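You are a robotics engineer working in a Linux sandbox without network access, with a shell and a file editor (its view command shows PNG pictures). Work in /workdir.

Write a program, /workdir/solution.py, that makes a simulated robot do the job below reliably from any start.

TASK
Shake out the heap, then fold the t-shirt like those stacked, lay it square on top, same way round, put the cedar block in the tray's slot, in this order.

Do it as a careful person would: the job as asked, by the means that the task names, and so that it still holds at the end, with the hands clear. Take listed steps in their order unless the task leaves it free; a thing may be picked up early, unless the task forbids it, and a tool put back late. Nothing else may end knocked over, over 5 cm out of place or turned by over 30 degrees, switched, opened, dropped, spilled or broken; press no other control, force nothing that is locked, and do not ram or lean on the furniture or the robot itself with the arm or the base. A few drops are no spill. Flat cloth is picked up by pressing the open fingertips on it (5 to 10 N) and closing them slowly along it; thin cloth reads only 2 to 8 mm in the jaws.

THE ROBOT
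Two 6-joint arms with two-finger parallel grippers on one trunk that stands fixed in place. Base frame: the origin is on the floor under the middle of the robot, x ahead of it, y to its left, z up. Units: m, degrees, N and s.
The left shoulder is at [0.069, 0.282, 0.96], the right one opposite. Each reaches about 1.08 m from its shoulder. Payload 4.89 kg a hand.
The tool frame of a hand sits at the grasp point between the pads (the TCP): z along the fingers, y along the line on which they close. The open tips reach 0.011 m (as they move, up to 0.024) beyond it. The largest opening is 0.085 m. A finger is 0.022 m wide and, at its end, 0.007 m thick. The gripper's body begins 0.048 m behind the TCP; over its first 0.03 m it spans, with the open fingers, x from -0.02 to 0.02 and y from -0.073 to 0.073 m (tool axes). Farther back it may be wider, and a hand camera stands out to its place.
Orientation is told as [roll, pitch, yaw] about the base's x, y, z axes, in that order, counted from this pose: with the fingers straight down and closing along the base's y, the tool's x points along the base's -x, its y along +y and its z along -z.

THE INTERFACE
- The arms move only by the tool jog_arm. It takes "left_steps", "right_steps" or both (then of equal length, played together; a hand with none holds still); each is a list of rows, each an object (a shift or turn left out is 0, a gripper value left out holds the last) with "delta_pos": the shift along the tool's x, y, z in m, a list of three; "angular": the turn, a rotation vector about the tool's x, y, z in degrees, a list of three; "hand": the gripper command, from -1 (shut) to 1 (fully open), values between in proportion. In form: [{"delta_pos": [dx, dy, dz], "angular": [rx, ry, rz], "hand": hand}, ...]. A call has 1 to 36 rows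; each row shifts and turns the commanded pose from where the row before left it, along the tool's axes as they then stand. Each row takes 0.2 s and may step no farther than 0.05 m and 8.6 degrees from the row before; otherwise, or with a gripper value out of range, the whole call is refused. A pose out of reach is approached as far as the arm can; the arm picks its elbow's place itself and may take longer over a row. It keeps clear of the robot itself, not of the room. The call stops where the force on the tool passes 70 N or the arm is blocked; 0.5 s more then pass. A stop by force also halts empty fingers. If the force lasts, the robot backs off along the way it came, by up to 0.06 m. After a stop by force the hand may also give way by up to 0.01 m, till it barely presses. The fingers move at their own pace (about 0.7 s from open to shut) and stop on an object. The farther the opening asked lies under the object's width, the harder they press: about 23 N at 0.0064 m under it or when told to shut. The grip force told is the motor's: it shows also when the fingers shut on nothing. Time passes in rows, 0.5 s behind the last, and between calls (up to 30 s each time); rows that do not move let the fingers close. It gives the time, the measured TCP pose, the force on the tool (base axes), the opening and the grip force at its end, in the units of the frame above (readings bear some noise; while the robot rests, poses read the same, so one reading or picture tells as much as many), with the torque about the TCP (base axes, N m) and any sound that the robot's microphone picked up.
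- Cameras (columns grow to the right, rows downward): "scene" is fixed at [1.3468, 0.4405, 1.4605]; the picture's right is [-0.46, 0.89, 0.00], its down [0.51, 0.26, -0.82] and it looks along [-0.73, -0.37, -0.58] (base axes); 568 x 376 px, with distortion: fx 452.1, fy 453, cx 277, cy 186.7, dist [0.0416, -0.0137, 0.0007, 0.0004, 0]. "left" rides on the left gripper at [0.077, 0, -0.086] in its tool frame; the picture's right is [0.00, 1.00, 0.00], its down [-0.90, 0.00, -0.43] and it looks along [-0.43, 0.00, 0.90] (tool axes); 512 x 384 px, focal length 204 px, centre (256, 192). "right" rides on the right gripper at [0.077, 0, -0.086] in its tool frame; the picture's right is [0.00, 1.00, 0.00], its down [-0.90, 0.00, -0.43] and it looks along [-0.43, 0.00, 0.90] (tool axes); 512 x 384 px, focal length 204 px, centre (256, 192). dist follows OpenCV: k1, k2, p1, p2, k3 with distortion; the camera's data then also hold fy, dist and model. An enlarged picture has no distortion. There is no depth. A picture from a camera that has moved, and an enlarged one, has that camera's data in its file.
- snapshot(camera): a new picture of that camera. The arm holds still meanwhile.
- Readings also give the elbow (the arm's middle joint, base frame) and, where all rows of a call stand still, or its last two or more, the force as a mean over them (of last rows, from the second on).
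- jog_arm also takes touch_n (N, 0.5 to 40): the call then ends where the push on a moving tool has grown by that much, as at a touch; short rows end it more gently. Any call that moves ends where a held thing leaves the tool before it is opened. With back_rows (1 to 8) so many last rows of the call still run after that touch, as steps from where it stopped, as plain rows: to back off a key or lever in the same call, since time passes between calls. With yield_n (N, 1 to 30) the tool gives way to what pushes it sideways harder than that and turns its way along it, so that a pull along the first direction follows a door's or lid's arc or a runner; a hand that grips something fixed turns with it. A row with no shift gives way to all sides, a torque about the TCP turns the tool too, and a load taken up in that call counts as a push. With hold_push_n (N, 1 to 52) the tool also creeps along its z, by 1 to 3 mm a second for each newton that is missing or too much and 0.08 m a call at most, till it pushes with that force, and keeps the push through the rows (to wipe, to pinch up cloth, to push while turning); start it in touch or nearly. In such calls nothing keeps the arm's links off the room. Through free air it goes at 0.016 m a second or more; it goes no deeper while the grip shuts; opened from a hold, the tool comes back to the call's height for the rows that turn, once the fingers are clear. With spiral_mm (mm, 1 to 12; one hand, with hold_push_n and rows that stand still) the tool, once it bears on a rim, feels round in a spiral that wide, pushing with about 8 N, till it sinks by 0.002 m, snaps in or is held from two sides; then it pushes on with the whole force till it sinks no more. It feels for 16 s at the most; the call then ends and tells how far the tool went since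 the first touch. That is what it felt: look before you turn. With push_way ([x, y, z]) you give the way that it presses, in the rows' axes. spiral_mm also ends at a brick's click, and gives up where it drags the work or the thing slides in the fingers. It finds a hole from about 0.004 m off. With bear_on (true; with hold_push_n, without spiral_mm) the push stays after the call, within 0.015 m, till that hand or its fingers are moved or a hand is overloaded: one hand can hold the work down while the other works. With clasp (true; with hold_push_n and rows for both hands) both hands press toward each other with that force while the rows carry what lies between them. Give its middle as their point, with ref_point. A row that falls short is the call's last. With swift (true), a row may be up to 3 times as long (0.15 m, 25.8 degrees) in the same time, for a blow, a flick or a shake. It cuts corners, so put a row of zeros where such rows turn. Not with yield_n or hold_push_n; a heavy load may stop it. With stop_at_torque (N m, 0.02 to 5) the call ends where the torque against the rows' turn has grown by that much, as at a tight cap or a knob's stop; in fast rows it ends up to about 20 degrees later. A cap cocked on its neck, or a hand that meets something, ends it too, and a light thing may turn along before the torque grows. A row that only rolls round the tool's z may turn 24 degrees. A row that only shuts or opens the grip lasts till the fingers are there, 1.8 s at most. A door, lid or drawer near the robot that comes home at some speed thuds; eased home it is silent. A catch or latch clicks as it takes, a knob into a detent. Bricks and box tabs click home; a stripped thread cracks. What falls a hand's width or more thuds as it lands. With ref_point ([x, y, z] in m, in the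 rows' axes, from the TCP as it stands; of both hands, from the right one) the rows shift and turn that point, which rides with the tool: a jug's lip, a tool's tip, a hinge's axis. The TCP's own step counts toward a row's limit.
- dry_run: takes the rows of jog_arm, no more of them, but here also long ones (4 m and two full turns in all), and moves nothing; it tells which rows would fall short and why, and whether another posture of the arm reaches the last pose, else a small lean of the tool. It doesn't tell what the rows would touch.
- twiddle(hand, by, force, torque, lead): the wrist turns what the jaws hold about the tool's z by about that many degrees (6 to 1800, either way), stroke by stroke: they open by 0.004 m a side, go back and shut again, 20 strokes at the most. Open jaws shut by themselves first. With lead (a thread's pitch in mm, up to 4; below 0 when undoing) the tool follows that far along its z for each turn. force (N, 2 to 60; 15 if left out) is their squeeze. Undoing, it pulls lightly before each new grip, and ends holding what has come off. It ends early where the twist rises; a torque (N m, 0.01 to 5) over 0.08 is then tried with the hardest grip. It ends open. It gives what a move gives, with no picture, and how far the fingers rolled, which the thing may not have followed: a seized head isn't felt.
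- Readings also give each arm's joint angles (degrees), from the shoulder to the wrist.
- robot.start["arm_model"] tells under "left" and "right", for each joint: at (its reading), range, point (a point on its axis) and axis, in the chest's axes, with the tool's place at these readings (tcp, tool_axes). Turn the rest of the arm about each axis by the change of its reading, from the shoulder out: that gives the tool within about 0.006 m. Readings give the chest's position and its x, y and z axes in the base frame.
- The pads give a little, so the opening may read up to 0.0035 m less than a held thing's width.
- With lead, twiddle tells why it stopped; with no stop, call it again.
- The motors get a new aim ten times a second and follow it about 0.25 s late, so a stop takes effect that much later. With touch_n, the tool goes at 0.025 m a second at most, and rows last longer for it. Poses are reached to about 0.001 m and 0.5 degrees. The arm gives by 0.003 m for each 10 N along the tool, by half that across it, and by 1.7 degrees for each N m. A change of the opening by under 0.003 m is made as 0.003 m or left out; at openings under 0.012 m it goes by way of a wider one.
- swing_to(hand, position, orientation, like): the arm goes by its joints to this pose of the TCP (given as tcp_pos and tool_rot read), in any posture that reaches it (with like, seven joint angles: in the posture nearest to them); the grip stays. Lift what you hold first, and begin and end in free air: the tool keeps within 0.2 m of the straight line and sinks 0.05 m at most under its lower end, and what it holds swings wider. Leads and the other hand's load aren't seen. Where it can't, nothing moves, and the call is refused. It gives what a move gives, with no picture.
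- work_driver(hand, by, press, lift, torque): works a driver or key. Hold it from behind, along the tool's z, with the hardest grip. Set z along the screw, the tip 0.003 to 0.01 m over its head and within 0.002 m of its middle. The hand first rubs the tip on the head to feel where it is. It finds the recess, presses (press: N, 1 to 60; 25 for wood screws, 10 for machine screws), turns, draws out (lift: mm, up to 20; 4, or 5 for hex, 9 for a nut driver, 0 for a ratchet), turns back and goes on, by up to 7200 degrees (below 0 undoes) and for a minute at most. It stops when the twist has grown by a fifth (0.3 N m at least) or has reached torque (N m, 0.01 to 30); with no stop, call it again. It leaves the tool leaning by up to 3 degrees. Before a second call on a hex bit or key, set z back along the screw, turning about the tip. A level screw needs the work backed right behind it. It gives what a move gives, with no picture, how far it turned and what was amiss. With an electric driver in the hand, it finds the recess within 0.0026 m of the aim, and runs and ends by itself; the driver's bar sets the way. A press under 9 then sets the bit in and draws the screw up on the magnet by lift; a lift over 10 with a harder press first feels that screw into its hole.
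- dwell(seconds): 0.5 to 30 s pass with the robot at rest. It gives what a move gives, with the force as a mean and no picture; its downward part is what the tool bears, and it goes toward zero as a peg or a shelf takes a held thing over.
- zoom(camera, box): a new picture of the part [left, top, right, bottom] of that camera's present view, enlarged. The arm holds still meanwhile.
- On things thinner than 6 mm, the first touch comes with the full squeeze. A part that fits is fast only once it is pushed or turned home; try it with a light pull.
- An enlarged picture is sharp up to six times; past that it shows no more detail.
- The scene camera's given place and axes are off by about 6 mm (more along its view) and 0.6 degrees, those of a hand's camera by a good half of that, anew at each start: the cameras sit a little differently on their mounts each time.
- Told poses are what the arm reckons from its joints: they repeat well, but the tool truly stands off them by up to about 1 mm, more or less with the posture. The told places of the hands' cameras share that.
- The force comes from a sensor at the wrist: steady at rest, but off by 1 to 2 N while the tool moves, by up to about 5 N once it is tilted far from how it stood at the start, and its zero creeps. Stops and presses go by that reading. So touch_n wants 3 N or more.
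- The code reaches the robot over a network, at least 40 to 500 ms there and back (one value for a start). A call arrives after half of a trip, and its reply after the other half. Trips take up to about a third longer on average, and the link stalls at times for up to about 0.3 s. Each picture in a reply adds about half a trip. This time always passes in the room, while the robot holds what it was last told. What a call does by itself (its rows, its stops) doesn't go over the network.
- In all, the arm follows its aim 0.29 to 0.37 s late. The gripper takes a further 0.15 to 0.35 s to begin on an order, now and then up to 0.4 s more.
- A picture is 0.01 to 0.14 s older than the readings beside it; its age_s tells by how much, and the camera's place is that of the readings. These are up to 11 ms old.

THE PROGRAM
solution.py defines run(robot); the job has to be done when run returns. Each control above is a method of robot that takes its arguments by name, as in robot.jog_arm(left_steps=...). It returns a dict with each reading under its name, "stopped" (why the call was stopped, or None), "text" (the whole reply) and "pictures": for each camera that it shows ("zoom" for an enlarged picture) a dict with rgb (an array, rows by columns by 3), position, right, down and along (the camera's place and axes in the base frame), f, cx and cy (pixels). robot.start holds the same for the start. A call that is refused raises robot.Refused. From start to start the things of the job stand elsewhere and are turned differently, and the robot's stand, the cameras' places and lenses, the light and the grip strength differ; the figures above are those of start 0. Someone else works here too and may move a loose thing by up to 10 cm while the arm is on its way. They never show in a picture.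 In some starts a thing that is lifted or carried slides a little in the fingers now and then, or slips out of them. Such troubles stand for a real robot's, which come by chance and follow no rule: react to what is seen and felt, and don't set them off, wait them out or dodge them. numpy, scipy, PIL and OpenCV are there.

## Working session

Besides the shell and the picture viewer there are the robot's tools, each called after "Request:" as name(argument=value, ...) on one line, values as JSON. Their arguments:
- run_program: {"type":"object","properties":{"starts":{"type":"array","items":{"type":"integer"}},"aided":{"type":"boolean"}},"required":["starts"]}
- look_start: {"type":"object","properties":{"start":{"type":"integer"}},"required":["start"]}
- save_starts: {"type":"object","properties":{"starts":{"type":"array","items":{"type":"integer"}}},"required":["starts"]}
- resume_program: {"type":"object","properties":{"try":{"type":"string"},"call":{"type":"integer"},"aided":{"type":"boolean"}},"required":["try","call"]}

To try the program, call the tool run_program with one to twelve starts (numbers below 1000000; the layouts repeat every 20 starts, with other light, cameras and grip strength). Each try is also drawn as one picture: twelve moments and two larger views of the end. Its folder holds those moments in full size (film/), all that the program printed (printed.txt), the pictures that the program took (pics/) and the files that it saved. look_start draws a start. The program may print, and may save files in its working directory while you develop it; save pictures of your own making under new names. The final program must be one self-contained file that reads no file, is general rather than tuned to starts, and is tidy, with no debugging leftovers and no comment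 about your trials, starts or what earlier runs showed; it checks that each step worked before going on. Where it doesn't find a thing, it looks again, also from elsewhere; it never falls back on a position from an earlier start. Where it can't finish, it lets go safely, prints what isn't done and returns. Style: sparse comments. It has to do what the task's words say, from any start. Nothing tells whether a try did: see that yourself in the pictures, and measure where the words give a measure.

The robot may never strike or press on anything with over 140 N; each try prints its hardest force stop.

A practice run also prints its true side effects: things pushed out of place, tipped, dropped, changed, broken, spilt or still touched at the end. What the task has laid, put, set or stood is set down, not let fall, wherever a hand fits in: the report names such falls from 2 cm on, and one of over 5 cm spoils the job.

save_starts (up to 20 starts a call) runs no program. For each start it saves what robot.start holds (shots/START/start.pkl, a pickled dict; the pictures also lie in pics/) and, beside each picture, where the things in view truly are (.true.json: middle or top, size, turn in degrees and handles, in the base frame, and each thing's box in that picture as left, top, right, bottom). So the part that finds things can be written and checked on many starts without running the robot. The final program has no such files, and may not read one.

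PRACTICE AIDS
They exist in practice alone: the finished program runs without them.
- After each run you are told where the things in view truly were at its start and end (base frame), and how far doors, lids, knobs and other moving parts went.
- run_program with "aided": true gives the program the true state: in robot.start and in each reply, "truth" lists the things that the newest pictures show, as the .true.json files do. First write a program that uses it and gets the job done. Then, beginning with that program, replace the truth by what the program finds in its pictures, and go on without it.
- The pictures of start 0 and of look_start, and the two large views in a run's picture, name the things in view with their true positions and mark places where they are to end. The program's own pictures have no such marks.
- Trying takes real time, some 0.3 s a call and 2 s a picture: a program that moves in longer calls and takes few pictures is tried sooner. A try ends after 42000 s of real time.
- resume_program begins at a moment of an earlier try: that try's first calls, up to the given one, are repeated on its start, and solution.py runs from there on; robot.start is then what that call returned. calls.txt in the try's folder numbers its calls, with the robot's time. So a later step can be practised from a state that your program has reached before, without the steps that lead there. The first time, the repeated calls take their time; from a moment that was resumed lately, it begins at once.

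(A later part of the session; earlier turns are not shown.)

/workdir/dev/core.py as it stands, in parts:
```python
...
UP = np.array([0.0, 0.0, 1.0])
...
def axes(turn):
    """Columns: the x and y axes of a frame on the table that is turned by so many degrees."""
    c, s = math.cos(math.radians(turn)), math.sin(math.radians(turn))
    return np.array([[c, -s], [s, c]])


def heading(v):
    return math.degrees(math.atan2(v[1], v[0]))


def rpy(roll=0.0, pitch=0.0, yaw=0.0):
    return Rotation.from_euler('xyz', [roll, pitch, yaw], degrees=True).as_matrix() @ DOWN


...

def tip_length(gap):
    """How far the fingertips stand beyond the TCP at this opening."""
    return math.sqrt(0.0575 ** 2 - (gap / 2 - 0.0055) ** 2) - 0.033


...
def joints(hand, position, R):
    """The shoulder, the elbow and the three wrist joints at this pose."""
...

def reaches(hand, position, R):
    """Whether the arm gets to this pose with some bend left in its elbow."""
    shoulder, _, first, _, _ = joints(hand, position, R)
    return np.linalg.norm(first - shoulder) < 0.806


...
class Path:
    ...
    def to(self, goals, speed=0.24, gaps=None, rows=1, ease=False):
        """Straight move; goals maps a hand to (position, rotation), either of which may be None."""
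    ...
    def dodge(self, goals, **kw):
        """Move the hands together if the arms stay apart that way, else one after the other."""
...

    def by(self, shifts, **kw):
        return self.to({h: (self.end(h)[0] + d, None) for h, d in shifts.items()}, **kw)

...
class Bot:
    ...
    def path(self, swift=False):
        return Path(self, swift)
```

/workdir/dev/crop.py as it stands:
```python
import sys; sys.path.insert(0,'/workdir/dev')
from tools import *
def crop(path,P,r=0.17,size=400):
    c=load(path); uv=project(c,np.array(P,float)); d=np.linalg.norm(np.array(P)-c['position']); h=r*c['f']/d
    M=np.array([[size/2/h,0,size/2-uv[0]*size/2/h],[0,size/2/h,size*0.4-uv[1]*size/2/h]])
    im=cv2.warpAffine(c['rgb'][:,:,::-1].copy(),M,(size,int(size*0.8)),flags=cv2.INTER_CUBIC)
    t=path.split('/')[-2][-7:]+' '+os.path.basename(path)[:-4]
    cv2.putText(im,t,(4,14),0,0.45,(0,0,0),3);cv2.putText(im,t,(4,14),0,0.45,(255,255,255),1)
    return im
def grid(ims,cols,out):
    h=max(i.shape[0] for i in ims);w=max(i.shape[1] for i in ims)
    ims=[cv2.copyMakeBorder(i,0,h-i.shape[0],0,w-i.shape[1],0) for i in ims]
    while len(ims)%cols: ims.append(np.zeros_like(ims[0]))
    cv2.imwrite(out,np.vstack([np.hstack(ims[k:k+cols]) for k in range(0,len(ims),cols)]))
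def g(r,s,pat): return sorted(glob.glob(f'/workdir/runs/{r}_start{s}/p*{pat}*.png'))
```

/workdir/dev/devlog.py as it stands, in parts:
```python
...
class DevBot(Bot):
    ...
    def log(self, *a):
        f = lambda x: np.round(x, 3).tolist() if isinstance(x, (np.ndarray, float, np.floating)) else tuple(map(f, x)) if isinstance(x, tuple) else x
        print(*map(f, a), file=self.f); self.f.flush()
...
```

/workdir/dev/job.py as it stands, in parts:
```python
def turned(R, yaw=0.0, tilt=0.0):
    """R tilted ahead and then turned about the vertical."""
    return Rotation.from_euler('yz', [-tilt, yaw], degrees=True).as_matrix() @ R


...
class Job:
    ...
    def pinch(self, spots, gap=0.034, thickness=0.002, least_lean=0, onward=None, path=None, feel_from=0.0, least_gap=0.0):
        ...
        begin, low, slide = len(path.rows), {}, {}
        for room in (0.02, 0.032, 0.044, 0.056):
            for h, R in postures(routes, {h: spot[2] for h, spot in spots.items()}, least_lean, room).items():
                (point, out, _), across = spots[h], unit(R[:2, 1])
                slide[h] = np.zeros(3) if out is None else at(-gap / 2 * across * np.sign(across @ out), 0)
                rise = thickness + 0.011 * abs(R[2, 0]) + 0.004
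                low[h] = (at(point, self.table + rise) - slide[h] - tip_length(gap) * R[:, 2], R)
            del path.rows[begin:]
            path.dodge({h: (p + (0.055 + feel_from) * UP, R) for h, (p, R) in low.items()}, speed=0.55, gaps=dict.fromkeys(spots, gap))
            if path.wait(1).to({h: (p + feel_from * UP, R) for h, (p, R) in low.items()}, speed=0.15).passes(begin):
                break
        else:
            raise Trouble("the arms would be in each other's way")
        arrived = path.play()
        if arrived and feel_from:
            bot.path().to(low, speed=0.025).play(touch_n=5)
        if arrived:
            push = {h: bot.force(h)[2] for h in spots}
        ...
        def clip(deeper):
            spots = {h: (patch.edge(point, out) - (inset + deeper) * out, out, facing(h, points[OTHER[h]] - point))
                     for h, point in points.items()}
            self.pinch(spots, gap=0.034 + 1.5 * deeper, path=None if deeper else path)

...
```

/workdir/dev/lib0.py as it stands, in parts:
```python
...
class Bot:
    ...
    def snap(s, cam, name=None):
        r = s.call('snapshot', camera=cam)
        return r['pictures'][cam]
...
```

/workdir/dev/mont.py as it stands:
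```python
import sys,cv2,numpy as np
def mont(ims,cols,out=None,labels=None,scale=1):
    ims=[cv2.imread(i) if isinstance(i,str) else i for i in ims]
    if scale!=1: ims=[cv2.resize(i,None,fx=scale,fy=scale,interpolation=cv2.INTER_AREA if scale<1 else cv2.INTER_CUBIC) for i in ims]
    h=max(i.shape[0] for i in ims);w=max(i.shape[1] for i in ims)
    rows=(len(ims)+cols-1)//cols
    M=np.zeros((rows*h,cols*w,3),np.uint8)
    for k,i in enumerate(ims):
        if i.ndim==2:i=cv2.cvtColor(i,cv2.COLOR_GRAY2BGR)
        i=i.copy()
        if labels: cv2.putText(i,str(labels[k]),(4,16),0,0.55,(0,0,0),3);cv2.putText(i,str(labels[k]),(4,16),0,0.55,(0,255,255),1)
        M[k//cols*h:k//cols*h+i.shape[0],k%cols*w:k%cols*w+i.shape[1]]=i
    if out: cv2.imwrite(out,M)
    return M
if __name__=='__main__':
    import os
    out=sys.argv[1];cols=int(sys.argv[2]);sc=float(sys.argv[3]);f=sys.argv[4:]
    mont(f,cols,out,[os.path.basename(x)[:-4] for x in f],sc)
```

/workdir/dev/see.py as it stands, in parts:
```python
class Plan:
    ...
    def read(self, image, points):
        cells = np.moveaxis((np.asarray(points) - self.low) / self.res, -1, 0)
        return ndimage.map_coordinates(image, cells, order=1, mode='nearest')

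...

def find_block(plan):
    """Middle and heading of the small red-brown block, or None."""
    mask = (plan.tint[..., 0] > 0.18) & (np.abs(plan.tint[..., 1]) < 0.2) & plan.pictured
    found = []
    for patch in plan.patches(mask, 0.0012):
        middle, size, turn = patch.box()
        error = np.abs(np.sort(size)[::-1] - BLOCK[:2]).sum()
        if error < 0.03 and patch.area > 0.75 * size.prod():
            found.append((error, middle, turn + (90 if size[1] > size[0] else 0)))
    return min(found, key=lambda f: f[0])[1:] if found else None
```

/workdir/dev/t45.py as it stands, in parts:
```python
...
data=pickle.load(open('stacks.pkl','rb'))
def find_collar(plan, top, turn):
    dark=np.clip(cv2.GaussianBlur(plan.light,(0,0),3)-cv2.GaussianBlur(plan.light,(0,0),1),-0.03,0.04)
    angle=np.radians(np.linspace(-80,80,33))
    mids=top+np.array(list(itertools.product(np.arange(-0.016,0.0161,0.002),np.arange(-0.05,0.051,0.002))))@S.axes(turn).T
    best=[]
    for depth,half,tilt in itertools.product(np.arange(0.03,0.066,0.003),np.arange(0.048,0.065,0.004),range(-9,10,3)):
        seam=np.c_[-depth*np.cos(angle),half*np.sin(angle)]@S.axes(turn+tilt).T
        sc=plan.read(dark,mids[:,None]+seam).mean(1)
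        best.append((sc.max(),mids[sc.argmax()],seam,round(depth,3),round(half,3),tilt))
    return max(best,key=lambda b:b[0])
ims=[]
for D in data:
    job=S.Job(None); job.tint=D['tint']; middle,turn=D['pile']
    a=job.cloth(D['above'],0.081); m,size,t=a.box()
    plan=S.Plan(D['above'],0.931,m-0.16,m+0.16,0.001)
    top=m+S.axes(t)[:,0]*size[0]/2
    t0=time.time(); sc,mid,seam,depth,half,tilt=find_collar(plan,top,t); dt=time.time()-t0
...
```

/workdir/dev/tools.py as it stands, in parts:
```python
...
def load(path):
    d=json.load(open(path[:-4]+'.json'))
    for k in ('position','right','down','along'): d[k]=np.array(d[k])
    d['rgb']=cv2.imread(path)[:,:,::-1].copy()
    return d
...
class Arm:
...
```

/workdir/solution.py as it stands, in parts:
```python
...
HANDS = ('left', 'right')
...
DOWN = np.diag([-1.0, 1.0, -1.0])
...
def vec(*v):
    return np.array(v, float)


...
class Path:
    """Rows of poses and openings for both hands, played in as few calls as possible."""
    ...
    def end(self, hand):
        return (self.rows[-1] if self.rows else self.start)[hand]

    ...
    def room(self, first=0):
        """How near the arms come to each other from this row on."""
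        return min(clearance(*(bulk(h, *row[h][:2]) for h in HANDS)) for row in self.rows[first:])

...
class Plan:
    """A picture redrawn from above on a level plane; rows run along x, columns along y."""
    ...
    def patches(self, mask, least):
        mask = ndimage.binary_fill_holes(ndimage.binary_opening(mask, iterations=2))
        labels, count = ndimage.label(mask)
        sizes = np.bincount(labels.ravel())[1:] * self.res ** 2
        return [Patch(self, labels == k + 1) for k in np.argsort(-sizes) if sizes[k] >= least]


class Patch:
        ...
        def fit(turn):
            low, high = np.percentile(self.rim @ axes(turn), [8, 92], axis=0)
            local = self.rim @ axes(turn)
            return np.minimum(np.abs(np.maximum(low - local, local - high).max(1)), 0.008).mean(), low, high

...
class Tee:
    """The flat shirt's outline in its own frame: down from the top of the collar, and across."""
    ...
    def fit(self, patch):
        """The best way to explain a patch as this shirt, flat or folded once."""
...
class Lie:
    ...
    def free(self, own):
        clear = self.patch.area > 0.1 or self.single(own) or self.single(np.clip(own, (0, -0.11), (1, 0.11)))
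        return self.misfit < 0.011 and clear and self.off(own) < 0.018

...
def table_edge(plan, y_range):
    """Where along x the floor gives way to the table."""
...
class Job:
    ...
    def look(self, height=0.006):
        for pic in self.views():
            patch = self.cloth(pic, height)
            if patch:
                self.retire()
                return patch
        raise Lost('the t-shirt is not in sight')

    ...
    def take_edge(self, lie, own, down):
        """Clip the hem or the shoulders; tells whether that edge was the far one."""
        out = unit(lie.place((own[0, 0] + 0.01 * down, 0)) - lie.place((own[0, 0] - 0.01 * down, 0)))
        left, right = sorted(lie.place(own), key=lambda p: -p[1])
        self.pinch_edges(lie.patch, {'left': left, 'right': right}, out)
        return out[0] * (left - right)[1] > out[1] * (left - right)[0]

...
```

View /workdir/dev/a.png

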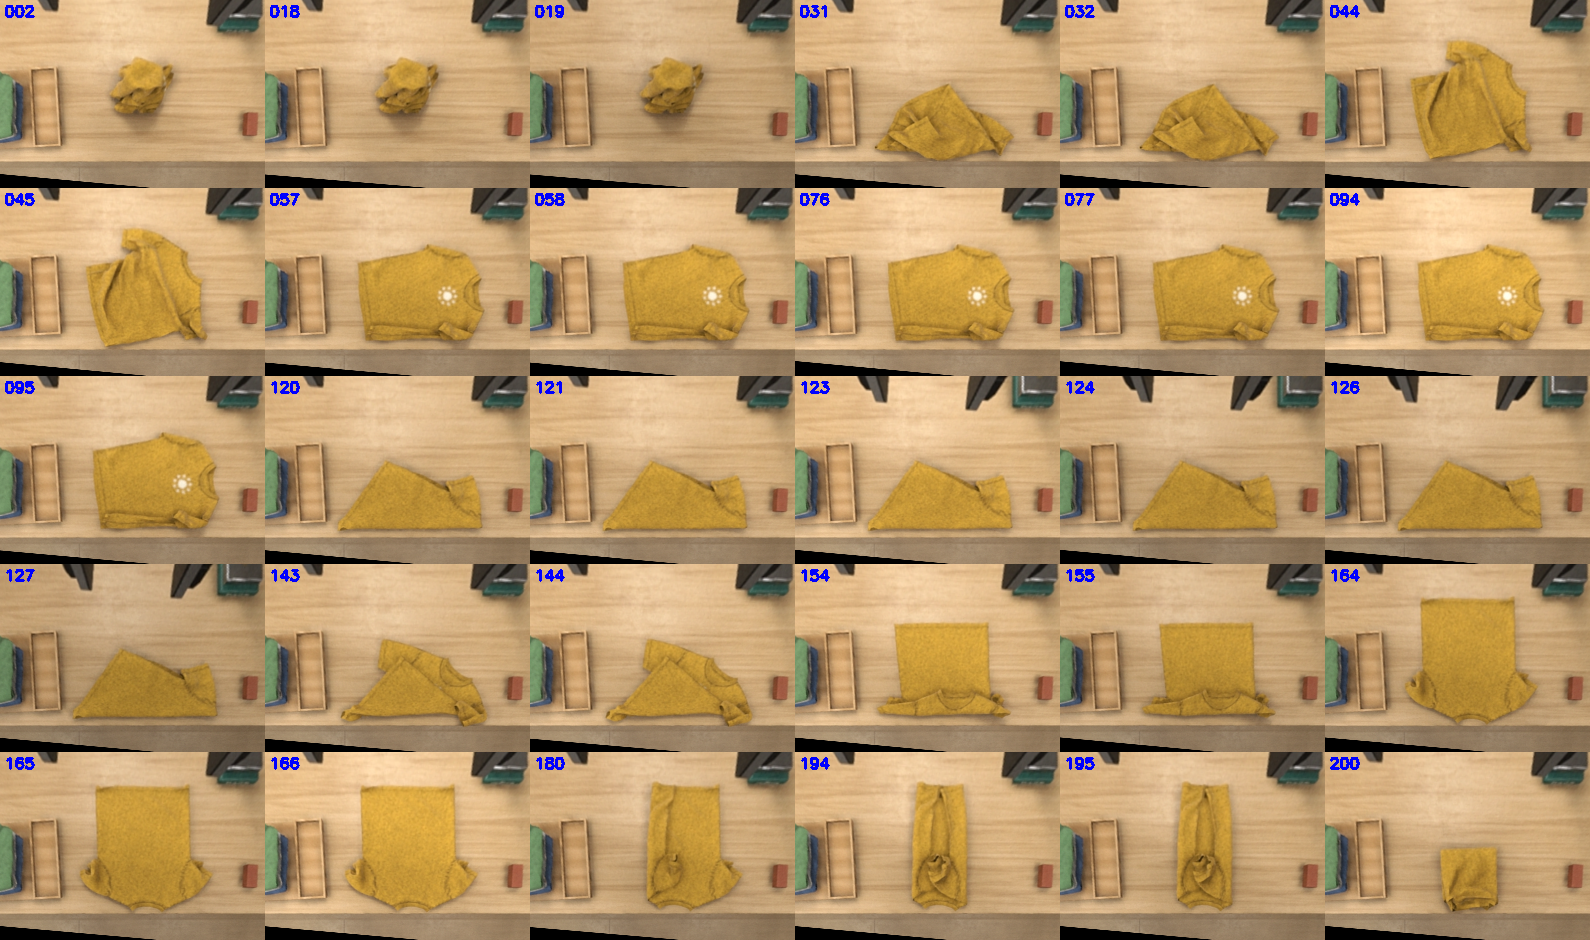

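```bash
cd /workdir/runs/025_start4711; sed -n 40,100p calls.txt | tr '\n' ';'; ls film; cat ../../dev/devlog.py; cat ../../dev/build.sh; grep -n 'DEV$' ../../dev/*.py | grep -v _0 | head -40
```

```text
40 115.6 s jog_arm;41 119.8 s jog_arm;42 119.9 s snapshot;43 120.0 s snapshot;44 120.7 s dry_run;45 120.8 s dry_run;46 124.1 s jog_arm;47 126.9 s jog_arm;48 127.0 s dry_run;49 127.1 s dry_run;50 128.6 s jog_arm;51 130.7 s jog_arm;52 130.8 s dry_run;53 130.9 s dry_run;54 132.4 s jog_arm;55 134.2 s jog_arm;56 135.9 s jog_arm;57 138.5 s jog_arm;58 138.6 s snapshot;59 138.7 s snapshot;60 139.4 s dry_run;61 139.5 s dry_run;62 142.0 s jog_arm;63 144.0 s jog_arm;64 144.2 s dry_run;65 144.3 s dry_run;66 145.8 s jog_arm;67 147.6 s jog_arm;68 147.8 s dry_run;69 147.9 s dry_run;70 149.4 s jog_arm;71 151.3 s jog_arm;72 153.8 s jog_arm;73 156.4 s jog_arm;74 156.5 s snapshot;75 156.7 s snapshot;76 159.7 s jog_arm;77 164.5 s jog_arm;78 171.4 s jog_arm;79 172.9 s jog_arm;80 173.0 s snapshot;81 175.4 s jog_arm;82 179.9 s jog_arm;83 182.8 s jog_arm;84 190.9 s jog_arm;85 191.9 s jog_arm;86 193.5 s jog_arm;87 193.6 s snapshot;88 196.0 s jog_arm;89 200.1 s jog_arm;90 203.0 s jog_arm;91 205.4 s jog_arm;92 208.9 s jog_arm;93 213.0 s jog_arm;94 217.2 s jog_arm;95 217.3 s snapshot;96 217.5 s snapshot;97 221.4 s jog_arm;98 221.5 s snapshot;99 221.7 s snapshot;100 224.1 s jog_arm;00_0s.png
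01_18s.png
02_51s.png
03_75s.png
04_109s.png
05_131s.png
06_171s.png
07_205s.png
08_271s.png
09_329s.png
10_412s.png
11_483s.png

import pickle, time, json, os, sys
CAP = 11000; T0 = time.monotonic()
class DevBot(Bot):
    def __init__(self, robot):
        super().__init__(robot)
        self.n = 0; self.k = 0; self.real = 0; self.f = open('log.txt', 'a'); self.truth = robot.start.get('truth')
    def log(self, *a):
        f = lambda x: np.round(x, 3).tolist() if isinstance(x, (np.ndarray, float, np.floating)) else tuple(map(f, x)) if isinstance(x, tuple) else x
        print(*map(f, a), file=self.f); self.f.flush()
    def call(self, name, **args):
        t = time.time()
        if self.real > CAP: print('cap'); sys.stdout.flush(); os._exit(0)
        r = super().call(name, **args); self.n += 1; self.real += time.time() - t
        if r.get('truth'): self.truth = r['truth']
        if name == 'dry_run': self.log('#%d dry' % self.n, r['text'][:200].replace('\n', ' / '), [k for k in r if k not in ('text', 'stopped', 'pictures')][:3] if self.n < 25 else '')
        elif name not in ('snapshot', 'zoom'):
            s = self.state
            n = max(len(args.get('left_steps', [])), len(args.get('right_steps', [])))
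            self.log('#%d %s n=%d t=%.1f real=%.0f' % (self.n, name, n, s['clock'], time.time() - t), (r.get('stopped') or '')[:60], {k: v for k, v in args.items() if 'steps' not in k} or '',
                     *['| %s %s %s F%s g%.4f' % (h[0], np.round(s[h + '_tcp_pos'], 3).tolist(), np.round(s[h + '_tool_rot']).astype(int).tolist(), s[h + '_force'], s[h + '_finger_gap']) for h in HANDS if h + '_steps' in args or name != 'jog_arm'])
            for line in r['text'].split('\n'):
                if line and not line.startswith(('left_', 'right_', 'clock', 'chest')) and 'joints allow' not in line and 'as much as was asked' not in line: self.log('     !', line[:200])
            t = self.shirt()
            if t and r.get('truth') and t['own_corners'] != getattr(self, 'was', 0): self.was = t['own_corners']; self.log('     T', t['own_corners'], t['neck'], t['lies_open'], t['top_z'])
        return r
    def shirt(self):
        for t in self.truth or []:
            if 'lies_open' in t: return t
    def thing(self, name):
        for t in self.truth or []:
            if name in t['name']: return t
    def keep(self, pic, tag):
        self.k += 1
        name = 'p%02d_%s' % (self.k, tag)
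        cv2.imwrite(name + '.png', pic['rgb'][:, :, ::-1])
        d = {k: (v.tolist() if isinstance(v, np.ndarray) else v) for k, v in pic.items() if k != 'rgb'}
        d['truth'] = self.shirt(); d['state'] = {k: v for k, v in self.state.items() if k.startswith(('left_', 'right_'))}
        json.dump(d, open(name + '.json', 'w'))
        self.log('   #%d pic' % self.n, name)
        return pic
    def picture(self, camera):
        return self.snap(camera, 'look')
    def snap(self, cam, tag):
        return self.keep(self.call('snapshot', camera=cam)['pictures'][cam], tag + '_' + cam)
    def zoom(self, cam, box, tag):
        return self.keep(self.call('zoom', camera=cam, box=box)['pictures']['zoom'], tag + '_z' + cam)

def start_no(robot):
    xs = [1.3468, 1.322, 1.2621, 0.9779, 0.7984, 0.854, 1.6986, 1.2011, 1.3075, 1.0863, 0.8162, 0.7302, 1.3605, 0.8358, 1.1151, 1.2305, 0.7973, 1.0562, 1.1271, 1.3938]
    return int(np.argmin(np.abs(np.array(xs) - robot.start['pictures']['scene']['position'][0])))
#!/bin/sh
cd /workdir; cat dev/core.py dev/devlog.py dev/see.py dev/job.py "$@" > solution.py; python3 -m py_compile solution.py && rm -rf __pycache__
../../dev/job.py:114:        self.bot.log('survey', self.table, self.edge, self.tint, self.pile_tint, self.pile, self.pile_top, self.pile_size, self.slot)  # DEV
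../../dev/job.py:248:        self.bot.snap('scene', 'lifted')  # DEV
../../dev/job.py:253:        self.bot.snap('scene', 'hang')  # DEV
../../dev/job.py:271:        self.bot.snap('scene', 'ahead')  # DEV
../../dev/job.py:374:                    self.bot.zoom('left', [106, 40, 406, 265], 'state')  # DEV
../../dev/job.py:375:                    self.bot.log('STATE misfit', lie.misfit * 1000, 'area', lie.patch.area, 'flat', lie.flat, 'origin', lie.origin, 'd', lie.frame[:, 0], 'front', lie.front_up(self.tint), 'sh', lie.free(Tee.SHOULDERS), 'hem', lie.free(Tee.HEM), 'off', vec(*[lie.off(x) for x in (Tee.COLLAR, Tee.HEM, Tee.SIDES)]), self.ready_to_fold(lie))  # DEV
../../dev/job.py:394:                self.bot.log('TROUBLE', trouble)  # DEV
../../dev/job.py:418:        self.bot.snap('scene', 'over')  # DEV
../../dev/job.py:457:            self.bot.log('FOLD held', hand, over - 0.008, excess)  # DEV
../../dev/job.py:483:        self.bot.log('FOLD sides', sides.T)  # DEV
../../dev/job.py:490:        self.bot.log('FOLD cross', size, patch.area / size.prod(), turn)  # DEV
../../dev/job.py:498:        self.look()  # DEV
../../dev/job.py:499:        self.bot.zoom('left', [106, 50, 406, 275], 'fold1')  # DEV
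../../dev/job.py:502:        self.bot.zoom('left', [106, 50, 406, 275], 'fold2')  # DEV
../../dev/job.py:504:        self.bot.zoom('left', [106, 50, 406, 275], 'fold3')  # DEV
../../dev/job.py:542:            self.bot.log('TRAY', shift, self.pile, self.slot)  # DEV
../../dev/job.py:587:        self.bot.snap('scene', 'pilelaid')  # DEV
../../dev/job.py:597:        self.bot.snap('scene', 'stacked')  # DEV
../../dev/job.py:615:        self.bot.log('STACKED', low, high, rim.min(0), rim.max(0), chest, hanging, vec(*faults), self.pile, self.pile_size)  # DEV
../../dev/job.py:648:                self.bot.log('TROUBLE', trouble)  # DEV
../../dev/job.py:725:    job = Job(DevBot(robot))  # DEV
```

View /workdir/runs/025_start4711/film.png

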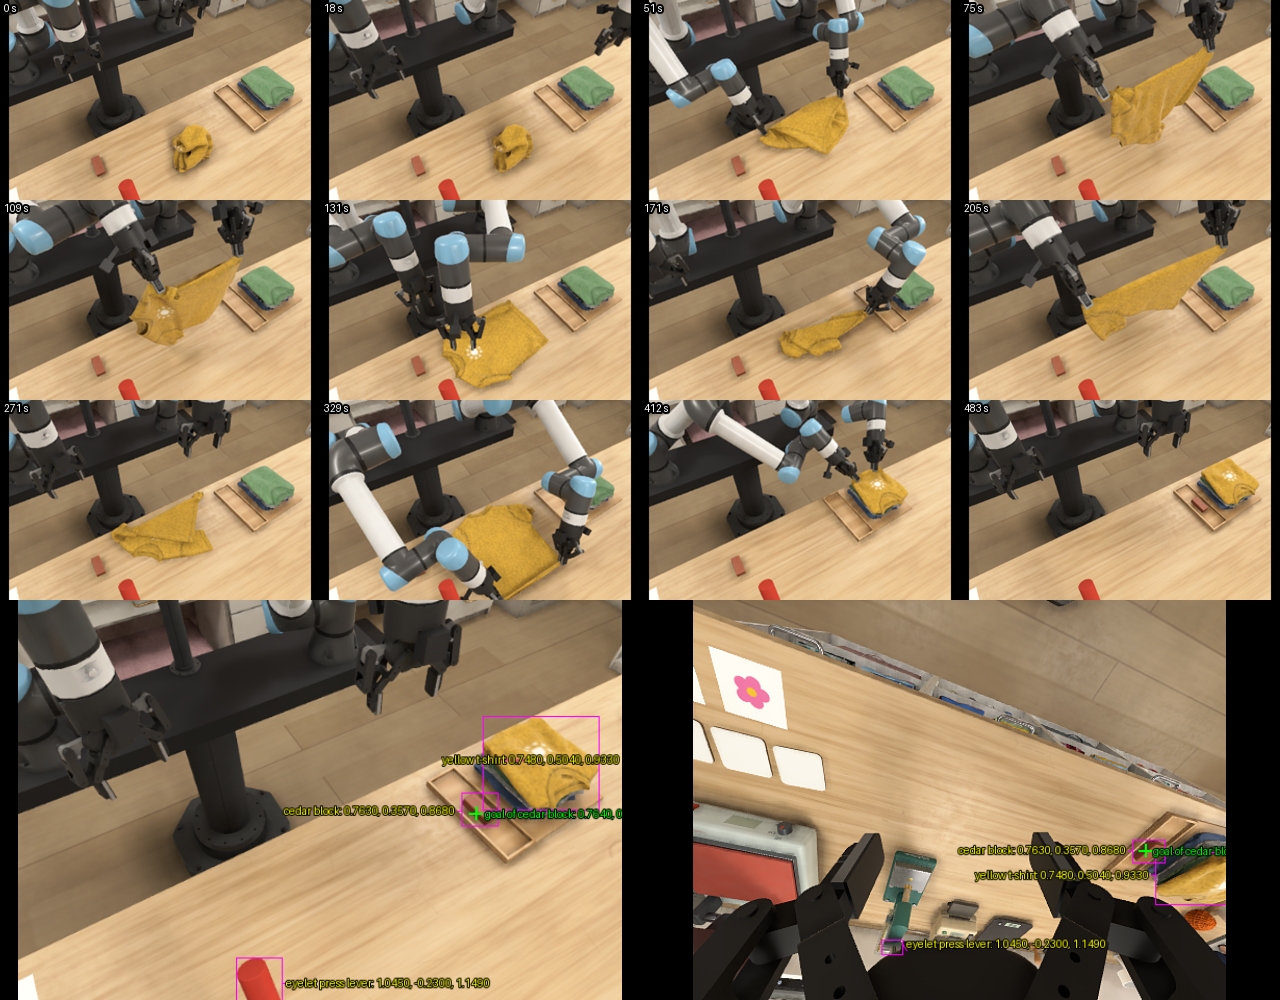

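```bash
cd /workdir/dev; cat replay.py | head -60; echo ------; cat inject.py; echo ------; cat e7.py; echo -----; sed -n 715,745p job.py
```

```text
"""Replays a logged try's pictures with other exposure: python replay.py solution.py variant r:N ..."""
import os,sys,re,io,contextlib; os.makedirs('/tmp/fk',exist_ok=True); os.chdir('/tmp/fk')
from fake import *
np.set_printoptions(precision=3,suppress=True,linewidth=200)
S=loadsol(sys.argv[1]); variant=sys.argv[2]
class Desync(BaseException): pass
def events(d):
    out=[]
    for l in open(d+'log.txt'):
        m=re.match(r'\s*#\d+ pic (\S+)',l)
        if m: out.append(('pic',m.group(1)))
        elif re.match(r'#\d+ jog_arm',l):
            hs={'left' if h=='l' else 'right':(eval(p),eval(r),eval(F),float(g)) for h,p,r,F,g in re.findall(r'\| ([lr]) (\[.*?\]) (\[.*?\]) F(\[.*?\]) g(-?[\d.]+)',l)}
            out.append(('jog','stopped' in l,hs))
        elif re.match(r'#\d+ dry',l): out.append(('dry',l))
    return out
def level(pic):
    P=np.array([(x,y,0.85) for x in np.arange(0.62,0.68,0.005) for y in np.arange(-0.2,0.3,0.005)])
    uv=project(pic,P).astype(int); uv=uv[(uv[:,0]>0)&(uv[:,0]<512)&(uv[:,1]>0)&(uv[:,1]<384)]
    return np.median(pic['rgb'][uv[:,1],uv[:,0]],0)
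TARGET={'same':None,'glare':(312,242,160),'white':(275,245,205),'warm':(275,205,135),'dark':(135,108,76),'cool':(170,160,135)}[variant]
LEV=np.linspace((0.964,-0.225,1.264),(1.12,-0.24,1.03),12)
def lever(h,p,Q):
    j=S.joints(h,p,Q); balls=np.vstack([S.bulk(h,p,Q)+(0,0,0,0.012),[np.r_[j[3],0.085],np.r_[j[4],0.085]]])
    d=np.linalg.norm(balls[:,None,:3]-LEV,axis=-1).min(1)-balls[:,3]
    return round(float(d.min()),3),int(d.argmin()),p.round(2).tolist()
class R(S.Bot):
    def __init__(s,d):
        s.d=d; s.ev=events(d); s.i=0; s.state=json.load(open(d+'p01_look_left.json'))['state']; s.out=[]; s.robot=None; s.last={}; s.rep=0
        s.state['left_tcp_pos']=[0.53,0.3,1.16]
        s.gain={h:np.array(TARGET)/level(load(d+f)) if TARGET else np.ones(3) for h,f in (('left','p01_look_left.png'),('right','p02_look_right.png'))}
    def log(s,*a):
        f = lambda x: np.round(np.asarray(x,float), 3).tolist() if isinstance(x, (np.ndarray, float, np.floating)) else tuple(map(f, x)) if isinstance(x, tuple) else x
        if a[0]=='STATE misfit': a=('STATE',a[1],a[3],a[11],a[13],a[15],a[-1])
        if a[0]=='STACKED': a=(a[0],a[7])
        if a[0]=='TRAY': a=a[:2]+a[3:]
        print(*map(f,a))
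    def nextpic(s,tag):
        js=[j for j in range(s.i,len(s.ev)) if s.ev[j][0]=='pic']
        for j in js[:4]:
            if tag in s.ev[j][1]:
                s.i=j+1; s.last[tag]=s.ev[j][1]; s.rep=0; return s.ev[j][1]
            if 'look' not in s.ev[j][1] or 'look' in tag: break
        s.rep+=1
        if 'look' in tag and s.rep<3 and js: return s.last[tag]
        raise Desync('wanted %s, log has %s'%(tag,js and s.ev[js[0]][1]))
    def picture(s,cam):
        p=load(s.d+s.nextpic('look_'+cam)+'.png'); p['rgb']=np.clip(p['rgb']*s.gain[cam],0,255).astype(np.uint8); return p
    def snap(s,cam,tag): s.nextpic(tag)
    def zoom(s,cam,box,tag): s.nextpic(tag)
    def call(s,name,**k):
        if name=='dry_run':
            if s.i<len(s.ev) and s.ev[s.i][0]=='dry': s.i+=1; return {'text':s.ev[s.i-1][1]}
            return {'text':''}
        while s.i<len(s.ev) and s.ev[s.i][0]=='dry': s.i+=1
        e=('jog',False,{})
        if s.i<len(s.ev) and s.ev[s.i][0]=='jog': e=s.ev[s.i]; s.i+=1
        for h in S.HANDS:
            p,Q=s.pos(h),s.rot(h)
            near=[]
------


import inspect
CAP = 21000
MODES = {1.3136: 'fault', 1.4206: 'fault', 1.3893: 'one', 0.8174: 'both', 0.9762: 'square', 1.3882: 'fold'}
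Base, plain_play, pending = Job, Path.play, []


def spoil(path, hands, share):
    k = int(len(path.rows) * share)
    for i in range(k, len(path.rows)):
        for h in hands:
            path.rows[i][h] = path.rows[i][h][:2] + (0.03 if i < k + 4 else 0.0,)
    path.bot.log('INJECT', hands, k, len(path.rows))


def play(self, **options):
    callers = [f.function for f in inspect.stack()[1:3]]
    if pending in (['one'], ['both']) and callers == ['carry', 'stack']:
        spoil(self, ['right'] if pending.pop() == 'one' else HANDS, 0.3)
    elif pending == ['fold'] and callers == ['fold_over', 'fold_side']:
        pending.pop(); spoil(self, ['right'], 0.1)
    return plain_play(self, **options)


Path.play = play


class Job(Base):
    def __init__(self, bot):
        super().__init__(bot)
        x = bot.robot.start['pictures']['scene']['position'][0]
        pending[:] = [MODES[min(MODES, key=lambda m: abs(m - x))]]

    def stack_fault(self):
        fault = super().stack_fault()
        return 9 if pending == ['fault'] and pending.pop() else fault

    def check_square(self, turn):
        super().check_square(turn)
        if pending == ['square'] and pending.pop():
            raise Trouble('injected')
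------

def run(robot):
    job = Job(DevBot(robot)); b = job.bot
    job.retire()
    P = lambda p, r: (vec(*p), rpy(*r))
    for name, L, R in (('7', P([0.709, -0.117, 0.937], [0, -35, 0]), P([0.935, -0.095, 0.935], [0, -30, 15])),
                       ('9a', P([0.70, -0.165, 0.935], [0, -35, 2]), P([0.947, -0.088, 0.935], [0, -25, 17])),
                       ('9b', P([0.694, -0.168, 0.935], [0, -40, 2]), P([0.946, -0.085, 0.935], [0, -25, 17])),
                       ('9ok', P([0.694, -0.168, 0.935], [0, -40, 2]), P([0.946, -0.089, 0.935], [0, -25, 32])),
                       ('10ok', P([0.72, -0.116, 0.935], [0, -20, 2]), P([0.975, -0.084, 0.935], [0, -30, 32])),
                       ('stack', (vec(0.8, 0.096, 0.935), clip_pose('left', 0, 25)), (vec(0.8, -0.012, 0.935), clip_pose('right', 0, 25)))):
        b.log(name)
        t = time.time()
        p = b.path(True).dodge({'left': L, 'right': R}, speed=0.55, gaps=both(0.032)).by(both(-0.055 * UP), speed=0.15)
        b.log(len(p.rows), p.room(), p.passes(), time.time() - t)
    raise RuntimeError('test only')
-----
            self.put_down()
            self.retire()
            self.return_tray()
            self.retire()
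        except Trouble as trouble:
            print('Could not tidy up:', trouble)


def run(robot):
    job = Job(Bot(robot))
    job = Job(DevBot(robot))  # DEV
    steps = [('looking over the table', job.survey),
             ('shaking out, folding and stacking the t-shirt', job.do_shirt),
             ('sliding the tray back', job.return_tray),
             ('putting the cedar block in the slot', job.place_block),
             ('taking the hands away', job.retire)]
    for k, (_, step) in enumerate(steps):
        try:
            step()
        except Exception as trouble:
            job.give_up()
            print('Stopped, as %s. Not done: %s.' % (trouble, '; '.join(name for name, _ in steps[k:])))
            return
    print('The t-shirt is on the pile and the cedar block in the slot.')
```

```bash
cd /workdir/dev; python3 - <<'E'
from crop import *
import importlib.util
sp=importlib.util.spec_from_file_location('s','/workdir/dev/solution_025.py'); S=importlib.util.module_from_spec(sp); sp.loader.exec_module(S)
cs=load('/workdir/runs/025_start4711/pics/002_left.png')
plan=S.Plan(cs,0.85); edge=S.table_edge(plan,(-0.2,0.4)); near=plan.seen&(plan.xy[...,0]>edge)&(plan.xy[...,0]<edge+0.4)
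th=plan.patches(near&(np.linalg.norm(plan.tint,axis=-1)>0.3),0.012); heap=min(th[:3],key=lambda t:abs(t.middle[1]))
print(edge,heap.tint)
open('e8.py','w').write('''

def run(robot):
    job = Job(DevBot(robot)); b = job.bot
    job.edge, job.tint, job.slot = %f, vec(%f, %f), (vec(0.76, 0.357), 0.0)
    lie = job.tee.fit(job.look())
    b.log(lie.misfit, lie.free(Tee.HEM), lie.free(Tee.SHOULDERS))
    play = Path.play
    def told(self, **k):
        ok = play(self, **k)
        b.log('asked', ok, *[(self.end(h)[0], Rotation.from_matrix(self.end(h)[1] @ DOWN).as_euler('xyz', degrees=True)) for h in HANDS], self.room())
        if not ok: b.snap('scene', 'short')
        return ok
    Path.play = told
    try:
        job.take_edge(lie, Tee.SHOULDERS, -1)
    except Trouble as t:
        print(t)
    raise RuntimeError('test only')
'''%(edge,*heap.tint))
E
sh build.sh dev/e8.py; tail -22 ../solution.py | head -5
```

```text
0.6000000000000002 [ 0.08628456 -0.5732899 ]
            print('Stopped, as %s. Not done: %s.' % (trouble, '; '.join(name for name, _ in steps[k:])))
            return
    print('The t-shirt is on the pile and the cedar block in the slot.')
```

Request:
resume_program(try="025_start4711", call=41)

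```text
start 4711: the program crashed; ended at 135 s after 19 calls; force stops 0; side effects: none; picture: runs/026_start4711/film.png
truly, at the start (base frame, m): yellow t-shirt middle [0.821, 0.065, 0.887], its own corners (two of the hem, then the upper outer ends) [[0.888, 0.097, 0.854], [0.819, 0.099, 0.852], [0.757, 0.137, 0.855], [0.856, -0.025, 0.855]], the middle of its top edge [0.758, 0.02, 0.859], 18% lying open; cedar block middle [0.715, -0.269, 0.86], turned -93.0 degrees; tray's slot top [0.767, 0.356, 0.858], turned -87.0 degrees
truly, at the end (base frame, m): yellow t-shirt middle [0.759, 0.007, 0.856], its own corners (two of the hem, then the upper outer ends) [[0.862, 0.211, 0.857], [0.653, 0.18, 0.872], [0.683, -0.061, 0.867], [0.842, -0.031, 0.851]], the middle of its top edge [0.768, -0.162, 0.852], 79% lying open; cedar block middle [0.715, -0.269, 0.86], turned -93.0 degrees; tray's slot top [0.767, 0.356, 0.858], turned -87.0 degrees; eyelet press lever middle [1.045, -0.23, 1.149], turned to -0.0 degrees (shut 0.0, open 50.0); eyelet press ram middle [1.07, -0.23, 0.959], slid to -0.0 (shut 0.0, open 0.022); work table third drawer middle [0.775, -0.095, 0.704], slid to 0.0 (shut 0.0, open 0.296); blank coaster middle [0.82, -0.52, 0.852], turned 96.0 degrees
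truly, parts that move: eyelet press lever turns from 0 (shut) to 50 (open) degrees: -0 at the start, -0 to -0 on the way, -0 at the end; work table second drawer slides from 0 (shut) to 296 (open) mm: 0 at the start, 0 to 0 on the way, 0 at the end; work table third drawer slides from 0 (shut) to 296 (open) mm: 0 at the start, 0 to 0 on the way, 0 at the end; work table first drawer slides from 0 (shut) to 296 (open) mm: 0 at the start, 0 to 0 on the way, 0 at the end; eyelet press ram slides from 0 (shut) to 22 (open) mm: -0 at the start, -0 to -0 on the way, -0 at the end
Gripping again: a hand got no good hold of the cloth
Gripping again: a hand got no good hold of the cloth
a hand got no good hold of the cloth
Traceback (most recent call last):
  File "solution.py", line 1387, in run
    raise RuntimeError('test only')
RuntimeError: test only
```

```bash
cd /workdir; cp dev/solution_025.py solution.py; ls runs | tail -3; cat runs/026_start4711/log.txt | cut -c1-420
```

```text
025_start5004
025_start5117
026_start4711
   #1 pic p01_look_left
0.008 False True
#2 dry left hand would fall short: row 9, 10 (row 9: joint 6 at its end (1 is at the shoulder); short by 0.006 m and 3.0 degrees; another posture of the arm reaches the last pose) ['left hand would fall short']
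#3 dry left hand would fall short: row 9, 10, 11, 12, 13 (row 9: joint 6 at its end (1 is at the shoulder); short by 0.006 m and 3.0 degrees; another posture of the arm reaches the last pose) ['left hand would fall short']
#4 jog_arm n=13 t=123.4 real=3  {'swift': True} | l [0.846, -0.094, 0.973] [-5, 24, 149] F[-0.8, 1.3, -0.9] g0.0340 | r [0.643, -0.146, 0.961] [0, -19, 7] F[1.5, 0.8, 1.1] g0.0340
     ! left hand out of reach, approached as far as the arm can: row 9 (row 9: joint 6 at its end (1 is at the shoulder); short by 0.006 m and 3.0 degrees)
asked False ([0.861, -0.123, 0.882], [0.0, 25.0, 170.966]) ([0.647, -0.135, 0.882], [0.0, -20.0, 5.966]) 0.021
   #5 pic p02_short_scene
#6 jog_arm n=7 t=126.2 real=3   | l [0.828, -0.11, 1.034] [-6, 24, 148] F[-0.4, 0.4, -1.0] g0.0344 | r [0.62, -0.163, 1.03] [0, -19, 7] F[0.7, 0.6, 0.9] g0.0336
     ! left hand out of reach, approached as far as the arm can: row 6 (row 6: joint 6 at its end (1 is at the shoulder); short by 0.012 m and 1.0 degrees)
asked False ([0.793, -0.111, 1.062], [-5.4, 23.8, 149.2]) ([0.595, -0.163, 1.05], [0.0, -18.9, 7.2]) 0.057
   #7 pic p03_short_scene
#8 dry left hand would fall short: row 1, 2 (row 1: joint 6 at its end (1 is at the shoulder); short by 0.049 m and 10.0 degrees; another posture of the arm reaches the last pose) ['left hand would fall short']
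#9 dry left hand would fall short: row 1, 2, 3, 4, 5 (row 1: joint 6 at its end (1 is at the shoulder); short by 0.049 m and 10.0 degrees; another posture of the arm reaches the last pose) ['left hand would fall short']
#10 jog_arm n=5 t=129.0 real=2  {'swift': True} | l [0.83, -0.109, 1.032] [-6, 24, 148] F[-0.2, 1.1, -1.0] g0.0443 | r [0.634, -0.148, 0.983] [0, -20, 7] F[0.7, 0.8, 0.3] g0.0447
     ! left hand out of reach, approached as far as the arm can: row 1 (row 1: joint 6 at its end (1 is at the shoulder); short by 0.05 m and 11.0 degrees)
asked False ([0.86, -0.121, 0.881], [0.0, 25.0, 170.966]) ([0.647, -0.133, 0.88], [0.0, -20.0, 5.966]) 0.02
   #11 pic p04_short_scene
#12 jog_arm n=7 t=131.0 real=2   | l [0.818, -0.13, 1.088] [-6, 24, 146] F[0.1, 1.1, -1.3] g0.0451 | r [0.611, -0.17, 1.051] [0, -20, 7] F[1.0, 0.3, -0.4] g0.0447
     ! left hand out of reach, approached as far as the arm can: row 6 (row 6: joint 6 at its end (1 is at the shoulder); short by 0.022 m and 1.0 degrees)
asked False ([0.776, -0.131, 1.121], [-5.8, 24.0, 147.5]) ([0.586, -0.171, 1.072], [-0.2, -19.5, 6.8]) 0.053
   #13 pic p05_short_scene
#14 dry left hand would fall short: row 1, 2 (row 1: joint 6 at its end (1 is at the shoulder); short by 0.07 m and 11.0 degrees; another posture of the arm reaches the last pose) ['left hand would fall short']
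#15 dry left hand would fall short: row 1, 2, 3, 4, 5 (row 1: joint 6 at its end (1 is at the shoulder); short by 0.07 m and 11.0 degrees; another posture of the arm reaches the last pose) ['left hand would fall short']
#16 jog_arm n=5 t=133.0 real=2  {'swift': True} | l [0.822, -0.127, 1.077] [-6, 24, 146] F[-0.2, 0.8, -0.9] g0.0552 | r [0.629, -0.151, 0.992] [0, -20, 6] F[1.8, 0.4, 0.7] g0.0548
     ! left hand out of reach, approached as far as the arm can: row 1 (row 1: joint 6 at its end (1 is at the shoulder); short by 0.068 m and 11.0 degrees)
asked False ([0.859, -0.119, 0.879], [0.0, 25.0, 170.966]) ([0.648, -0.132, 0.879], [-0.0, -20.0, 5.966]) 0.019
   #17 pic p06_short_scene
#18 jog_arm n=7 t=134.8 real=2   | l [0.82, -0.152, 1.096] [-6, 24, 145] F[-0.4, 0.9, -1.6] g0.0548 | r [0.632, -0.179, 1.041] [0, -20, 6] F[1.7, 0.6, 0.9] g0.0556
     ! left hand out of reach, approached as far as the arm can: row 5 (row 5: joint 6 at its end (1 is at the shoulder); short by 0.03 m and 1.0 degrees)
asked False ([0.768, -0.154, 1.166], [-5.8, 24.0, 146.5]) ([0.582, -0.178, 1.082], [0.2, -19.9, 6.2]) 0.052
   #19 pic p07_short_scene
```

```bash
cd /workdir/dev; cat > t46.py <<'E'
from tools import *
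import math, importlib.util
sp=importlib.util.spec_from_file_location('s','/workdir/dev/solution_025.py'); S=importlib.util.module_from_spec(sp); sp.loader.exec_module(S)
for h in S.HANDS: print(h,Arm(h).rng.tolist())
def twist(hand,p,R):
    *_,second,wrist=S.joints(hand,p,R); n=wrist-second
    return math.degrees(math.atan2(n@R[:,1],-n@R[:,0]))
st=json.load(open('/workdir/runs/026_start4711/p02_short_scene.json'))['state']
for h in S.HANDS: print(h,st[h+'_joint angles'],twist(h,np.array(st[h+'_tcp_pos']),S.rpy(*st[h+'_tool_rot'])))
err=[];big=[]
for f in glob.glob('/workdir/runs/02[0-2]_*/p*.json'):
    st=json.load(open(f)).get('state')
    if not st: continue
    for h in S.HANDS:
        t=twist(h,np.array(st[h+'_tcp_pos']),S.rpy(*st[h+'_tool_rot'])); j=st[h+'_joint angles'][-1]
        err.append((t-j+180)%360-180); big.append(j)
print(len(err),np.percentile(err,[0,1,50,99,100]),np.percentile(big,[0,1,50,99,100]))
E
python3 t46.py; grep -n "def postures" -A 20 core.py
```

```text
left [[-170.0, 170.0], [-95.0, 112.0], [2.0, 164.0], [-66.0, 273.0], [-170.0, 170.0], [-175.0, 175.0]]
right [[-170.0, 170.0], [-95.0, 112.0], [2.0, 164.0], [-66.0, 273.0], [-170.0, 170.0], [-175.0, 175.0]]
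left [25.9, 56.0, 0.0, 40.6, 120.8, 93.3, 175.5] -175.93941502397848
right [14.0, 17.4, 0.0, 104.6, 140.8, 92.2, 6.4] 7.116947093220572
2758 [-179.7133165  -174.97944102    0.60447169  177.23832127  179.06119286] [-137.2    -96.243  -17.      39.843   45.5  ]
118:def postures(routes, yaws, least_lean=0, room=0.02):
119-    """For each hand a rotation near its yaw, leaning only about the closing line, with which the
120-    fingertips can follow their route while the arms keep apart."""
121-    options = []
122-    for hand, route in routes.items():
123-        radial = heading(route[0][:2] - vec(0.06, 0.42 * SIDE[hand]))
124-        options.append([])
125-        for turn, lean in itertools.product(range(-75, 76, 15), range(least_lean or -35, 41, 5)):
126-            R = aim(yaws[hand] + turn, lean)
127-            if abs(yaws[hand] + turn - radial) < 168 and all(reaches(hand, *tcp(p, R)) for p in route):
128-                cost = abs(lean - least_lean) + 2 * max(0, abs(lean) - 30) + abs(turn) + turn ** 2 / 60
129-                cost += 2000 * max(overreach(*tcp(p, R)) for p in route)
130-                options[-1].append((cost, R, np.array([bulk(hand, *tcp(p, R)) for p in route])))
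131-    for choice in sorted(itertools.product(*options), key=lambda c: sum(option[0] for option in c)):
132-        if len(choice) == 1 or clearance(choice[0][2], choice[1][2]) > room:
133-            return {hand: option[1] for hand, option in zip(routes, choice)}
134-    raise Trouble('a point is out of reach')
135-
136-
137-def turn_between(a, b):
138-    return Rotation.from_matrix(a.T @ b).as_rotvec(degrees=True)
```

```bash
cd /workdir/dev; for f in core see job; do cp $f.py ${f}_025.py; done
python3 - <<'E'
import re
def sub(f,a,b):
    s=open(f).read(); assert s.count(a)==1,(f,a,s.count(a)); open(f,'w').write(s.replace(a,b))
sub('core.py','''def reaches(hand, position, R):
    """Whether the arm gets to this pose with some bend left in its elbow."""
    shoulder, _, first, _, _ = joints(hand, position, R)
    return np.linalg.norm(first - shoulder) < 0.806
''','''def twist(hand, position, R):
    """How far the last wrist joint is turned at this pose."""
    *_, second, wrist = joints(hand, position, R)
    return -heading((wrist - second) @ R[:, :2] * (-1, 1))


def reaches(hand, position, R):
    """Whether the arm gets to this pose with some bend left in its elbow and some turn in its wrist."""
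    shoulder, _, first, _, _ = joints(hand, position, R)
    return np.linalg.norm(first - shoulder) < 0.806 and abs(twist(hand, position, R)) < 172
''')
sub('core.py','''    def by(self, shifts, **kw):
''','''    def wind(self, goals):
        """Begin half turns of a hand the way round that its wrist allows."""
        for h, goal in goals.items():
            p, R, _ = self.end(h)
            turn = twist(h, *goal) - twist(h, p, R)
            if abs(turn) > 150:
                self.to({h: (None, turned(R, turn / 3))}, speed=0.55)
        return self

    def by(self, shifts, **kw):
''')
s=open('job.py').read()
m=re.search(r'def turned\(R.*?\n\n\n',s,re.S); blk=m.group(0); open('job.py','w').write(s.replace(blk,''))
sub('core.py','def tip_length(gap):',blk+'def tip_length(gap):')
sub('job.py','''            path.dodge({h: (p + (0.055 + feel_from) * UP, R) for h, (p, R) in low.items()}, speed=0.55, gaps=dict.fromkeys(spots, gap))
''','''            above = {h: (p + (0.055 + feel_from) * UP, R) for h, (p, R) in low.items()}
            path.wind(above).dodge(above, speed=0.55, gaps=dict.fromkeys(spots, gap))
''')
sub('see.py','''def find_block(plan):
''','''def find_collar(plan, top, turn):
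    """The middle of the collar's seam, a dark arc that hangs from the outline near this point, or None."""
    dark = np.clip(cv2.GaussianBlur(plan.light, (0, 0), 3) - cv2.GaussianBlur(plan.light, (0, 0), 1), -0.03, 0.04)
    angles = np.radians(np.linspace(-80, 80, 33))
    offsets = np.array(list(itertools.product(np.arange(-0.016, 0.017, 0.002), np.arange(-0.05, 0.051, 0.002))))
    centres, found = top + offsets @ axes(turn).T, []
    for depth, half, tilt in itertools.product(np.arange(0.03, 0.067, 0.003), (0.048, 0.052, 0.056, 0.06), range(-9, 10, 3)):
        seam = np.c_[-depth * np.cos(angles), half * np.sin(angles)] @ axes(turn + tilt).T
        scores = plan.read(dark, centres[:, None] + seam).mean(1)
        found.append((scores.max(), centres[scores.argmax()] + seam.mean(0)))
    clearness, middle = max(found, key=lambda f: f[0])
    return middle if clearness > 0.022 else None


def find_block(plan):
''')
E
grep -n "def stack_fault" -A 32 job.py; grep -n "(1, 1), (1, -1)" job.py see.py core.py; grep -n "def retire" -A4 job.py
```

```text
588:    def stack_fault(self):
589-        """How far the shirt on the pile is off, as a share of what is allowed."""
590-        (middle, turn), height = self.pile, self.pile_top + 0.012 - self.table
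591-        right = self.look(height)
592-        above, left = (self.cloth(self.hover('left', middle + (0.02, aside), 0.3), height) for aside in (0.0, 0.26))
593-        self.bot.snap('scene', 'stacked')  # DEV
594-        if above is None or left is None:
595-            return math.inf
596-        frame = axes(turn)
597-        rim = (above.rim - middle) @ frame
598-        low, high = np.percentile(rim, [12, 88], axis=0)
599-        printed = (above.points[above.plan.share(self.tint)[above.mask] < 0.4] - middle) @ frame
600-        if len(printed) < 40:
601-            return math.inf
602-        chest = np.median(printed, axis=0) - (rim[:, 0].max() - Tee.PRINT[0], (low[1] + high[1]) / 2)
603-        # Seen from aside, what hangs down the pile seems to stick out.
604-        hanging = vec((left.rim - middle).dot(frame[:, 1]).max(), (middle - right.rim).dot(frame[:, 1]).max()) - self.pile_size[1] / 2
605-        faults = (np.abs(np.r_[low, high] - np.r_[-self.pile_size, self.pile_size] / 2).max() / 0.025,
606-                  np.abs(high - low - self.pile_size).max() / 0.025,
607-                  (np.ptp(rim, axis=0) - self.pile_size).max() / 0.024,
608-                  np.maximum(low - rim, rim - high).max() / 0.017,
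609-                  np.abs(chest / (0.03, 0.014)).max(),
610-                  hanging.max() / 0.04)
611-        self.bot.log('STACKED', low, high, rim.min(0), rim.max(0), chest, hanging, vec(*faults), self.pile, self.pile_size)  # DEV
612-        return max(faults)
613-
614-    def clear_tray(self):
615-        """Put the shirt back on the table if a hand holds it or it lies on the tray, and the tray in its place."""
616-        self.put_down()
617-        for _ in range(3 if self.tray_home is not None else 0):
618-            if self.look().rim[:, 1].max() < self.slot[0][1] - SLOT[1] / 2:
619-                break
620-            patch = self.cloth(self.hover('left', self.slot[0] + (0, 0.1), 0.38), self.pile_top - self.table)
job.py:663:        corners = middle + (BLOCK[:2] / 2 * np.array([(1, 1), (1, -1), (-1, 1), (-1, -1)])) @ axes(turn).T
41:    def retire(self, path=None):
42-        if path or any(np.linalg.norm(self.bot.pos(h) - post[0]) > 0.02 for h, post in self.posts().items()):
43-            (path or self.bot.path(True)).dodge(self.posts(), speed=0.55, gaps=both(MAX_GAP)).play()
44-
45-    def hover(self, hand, point, height, path=None):
```

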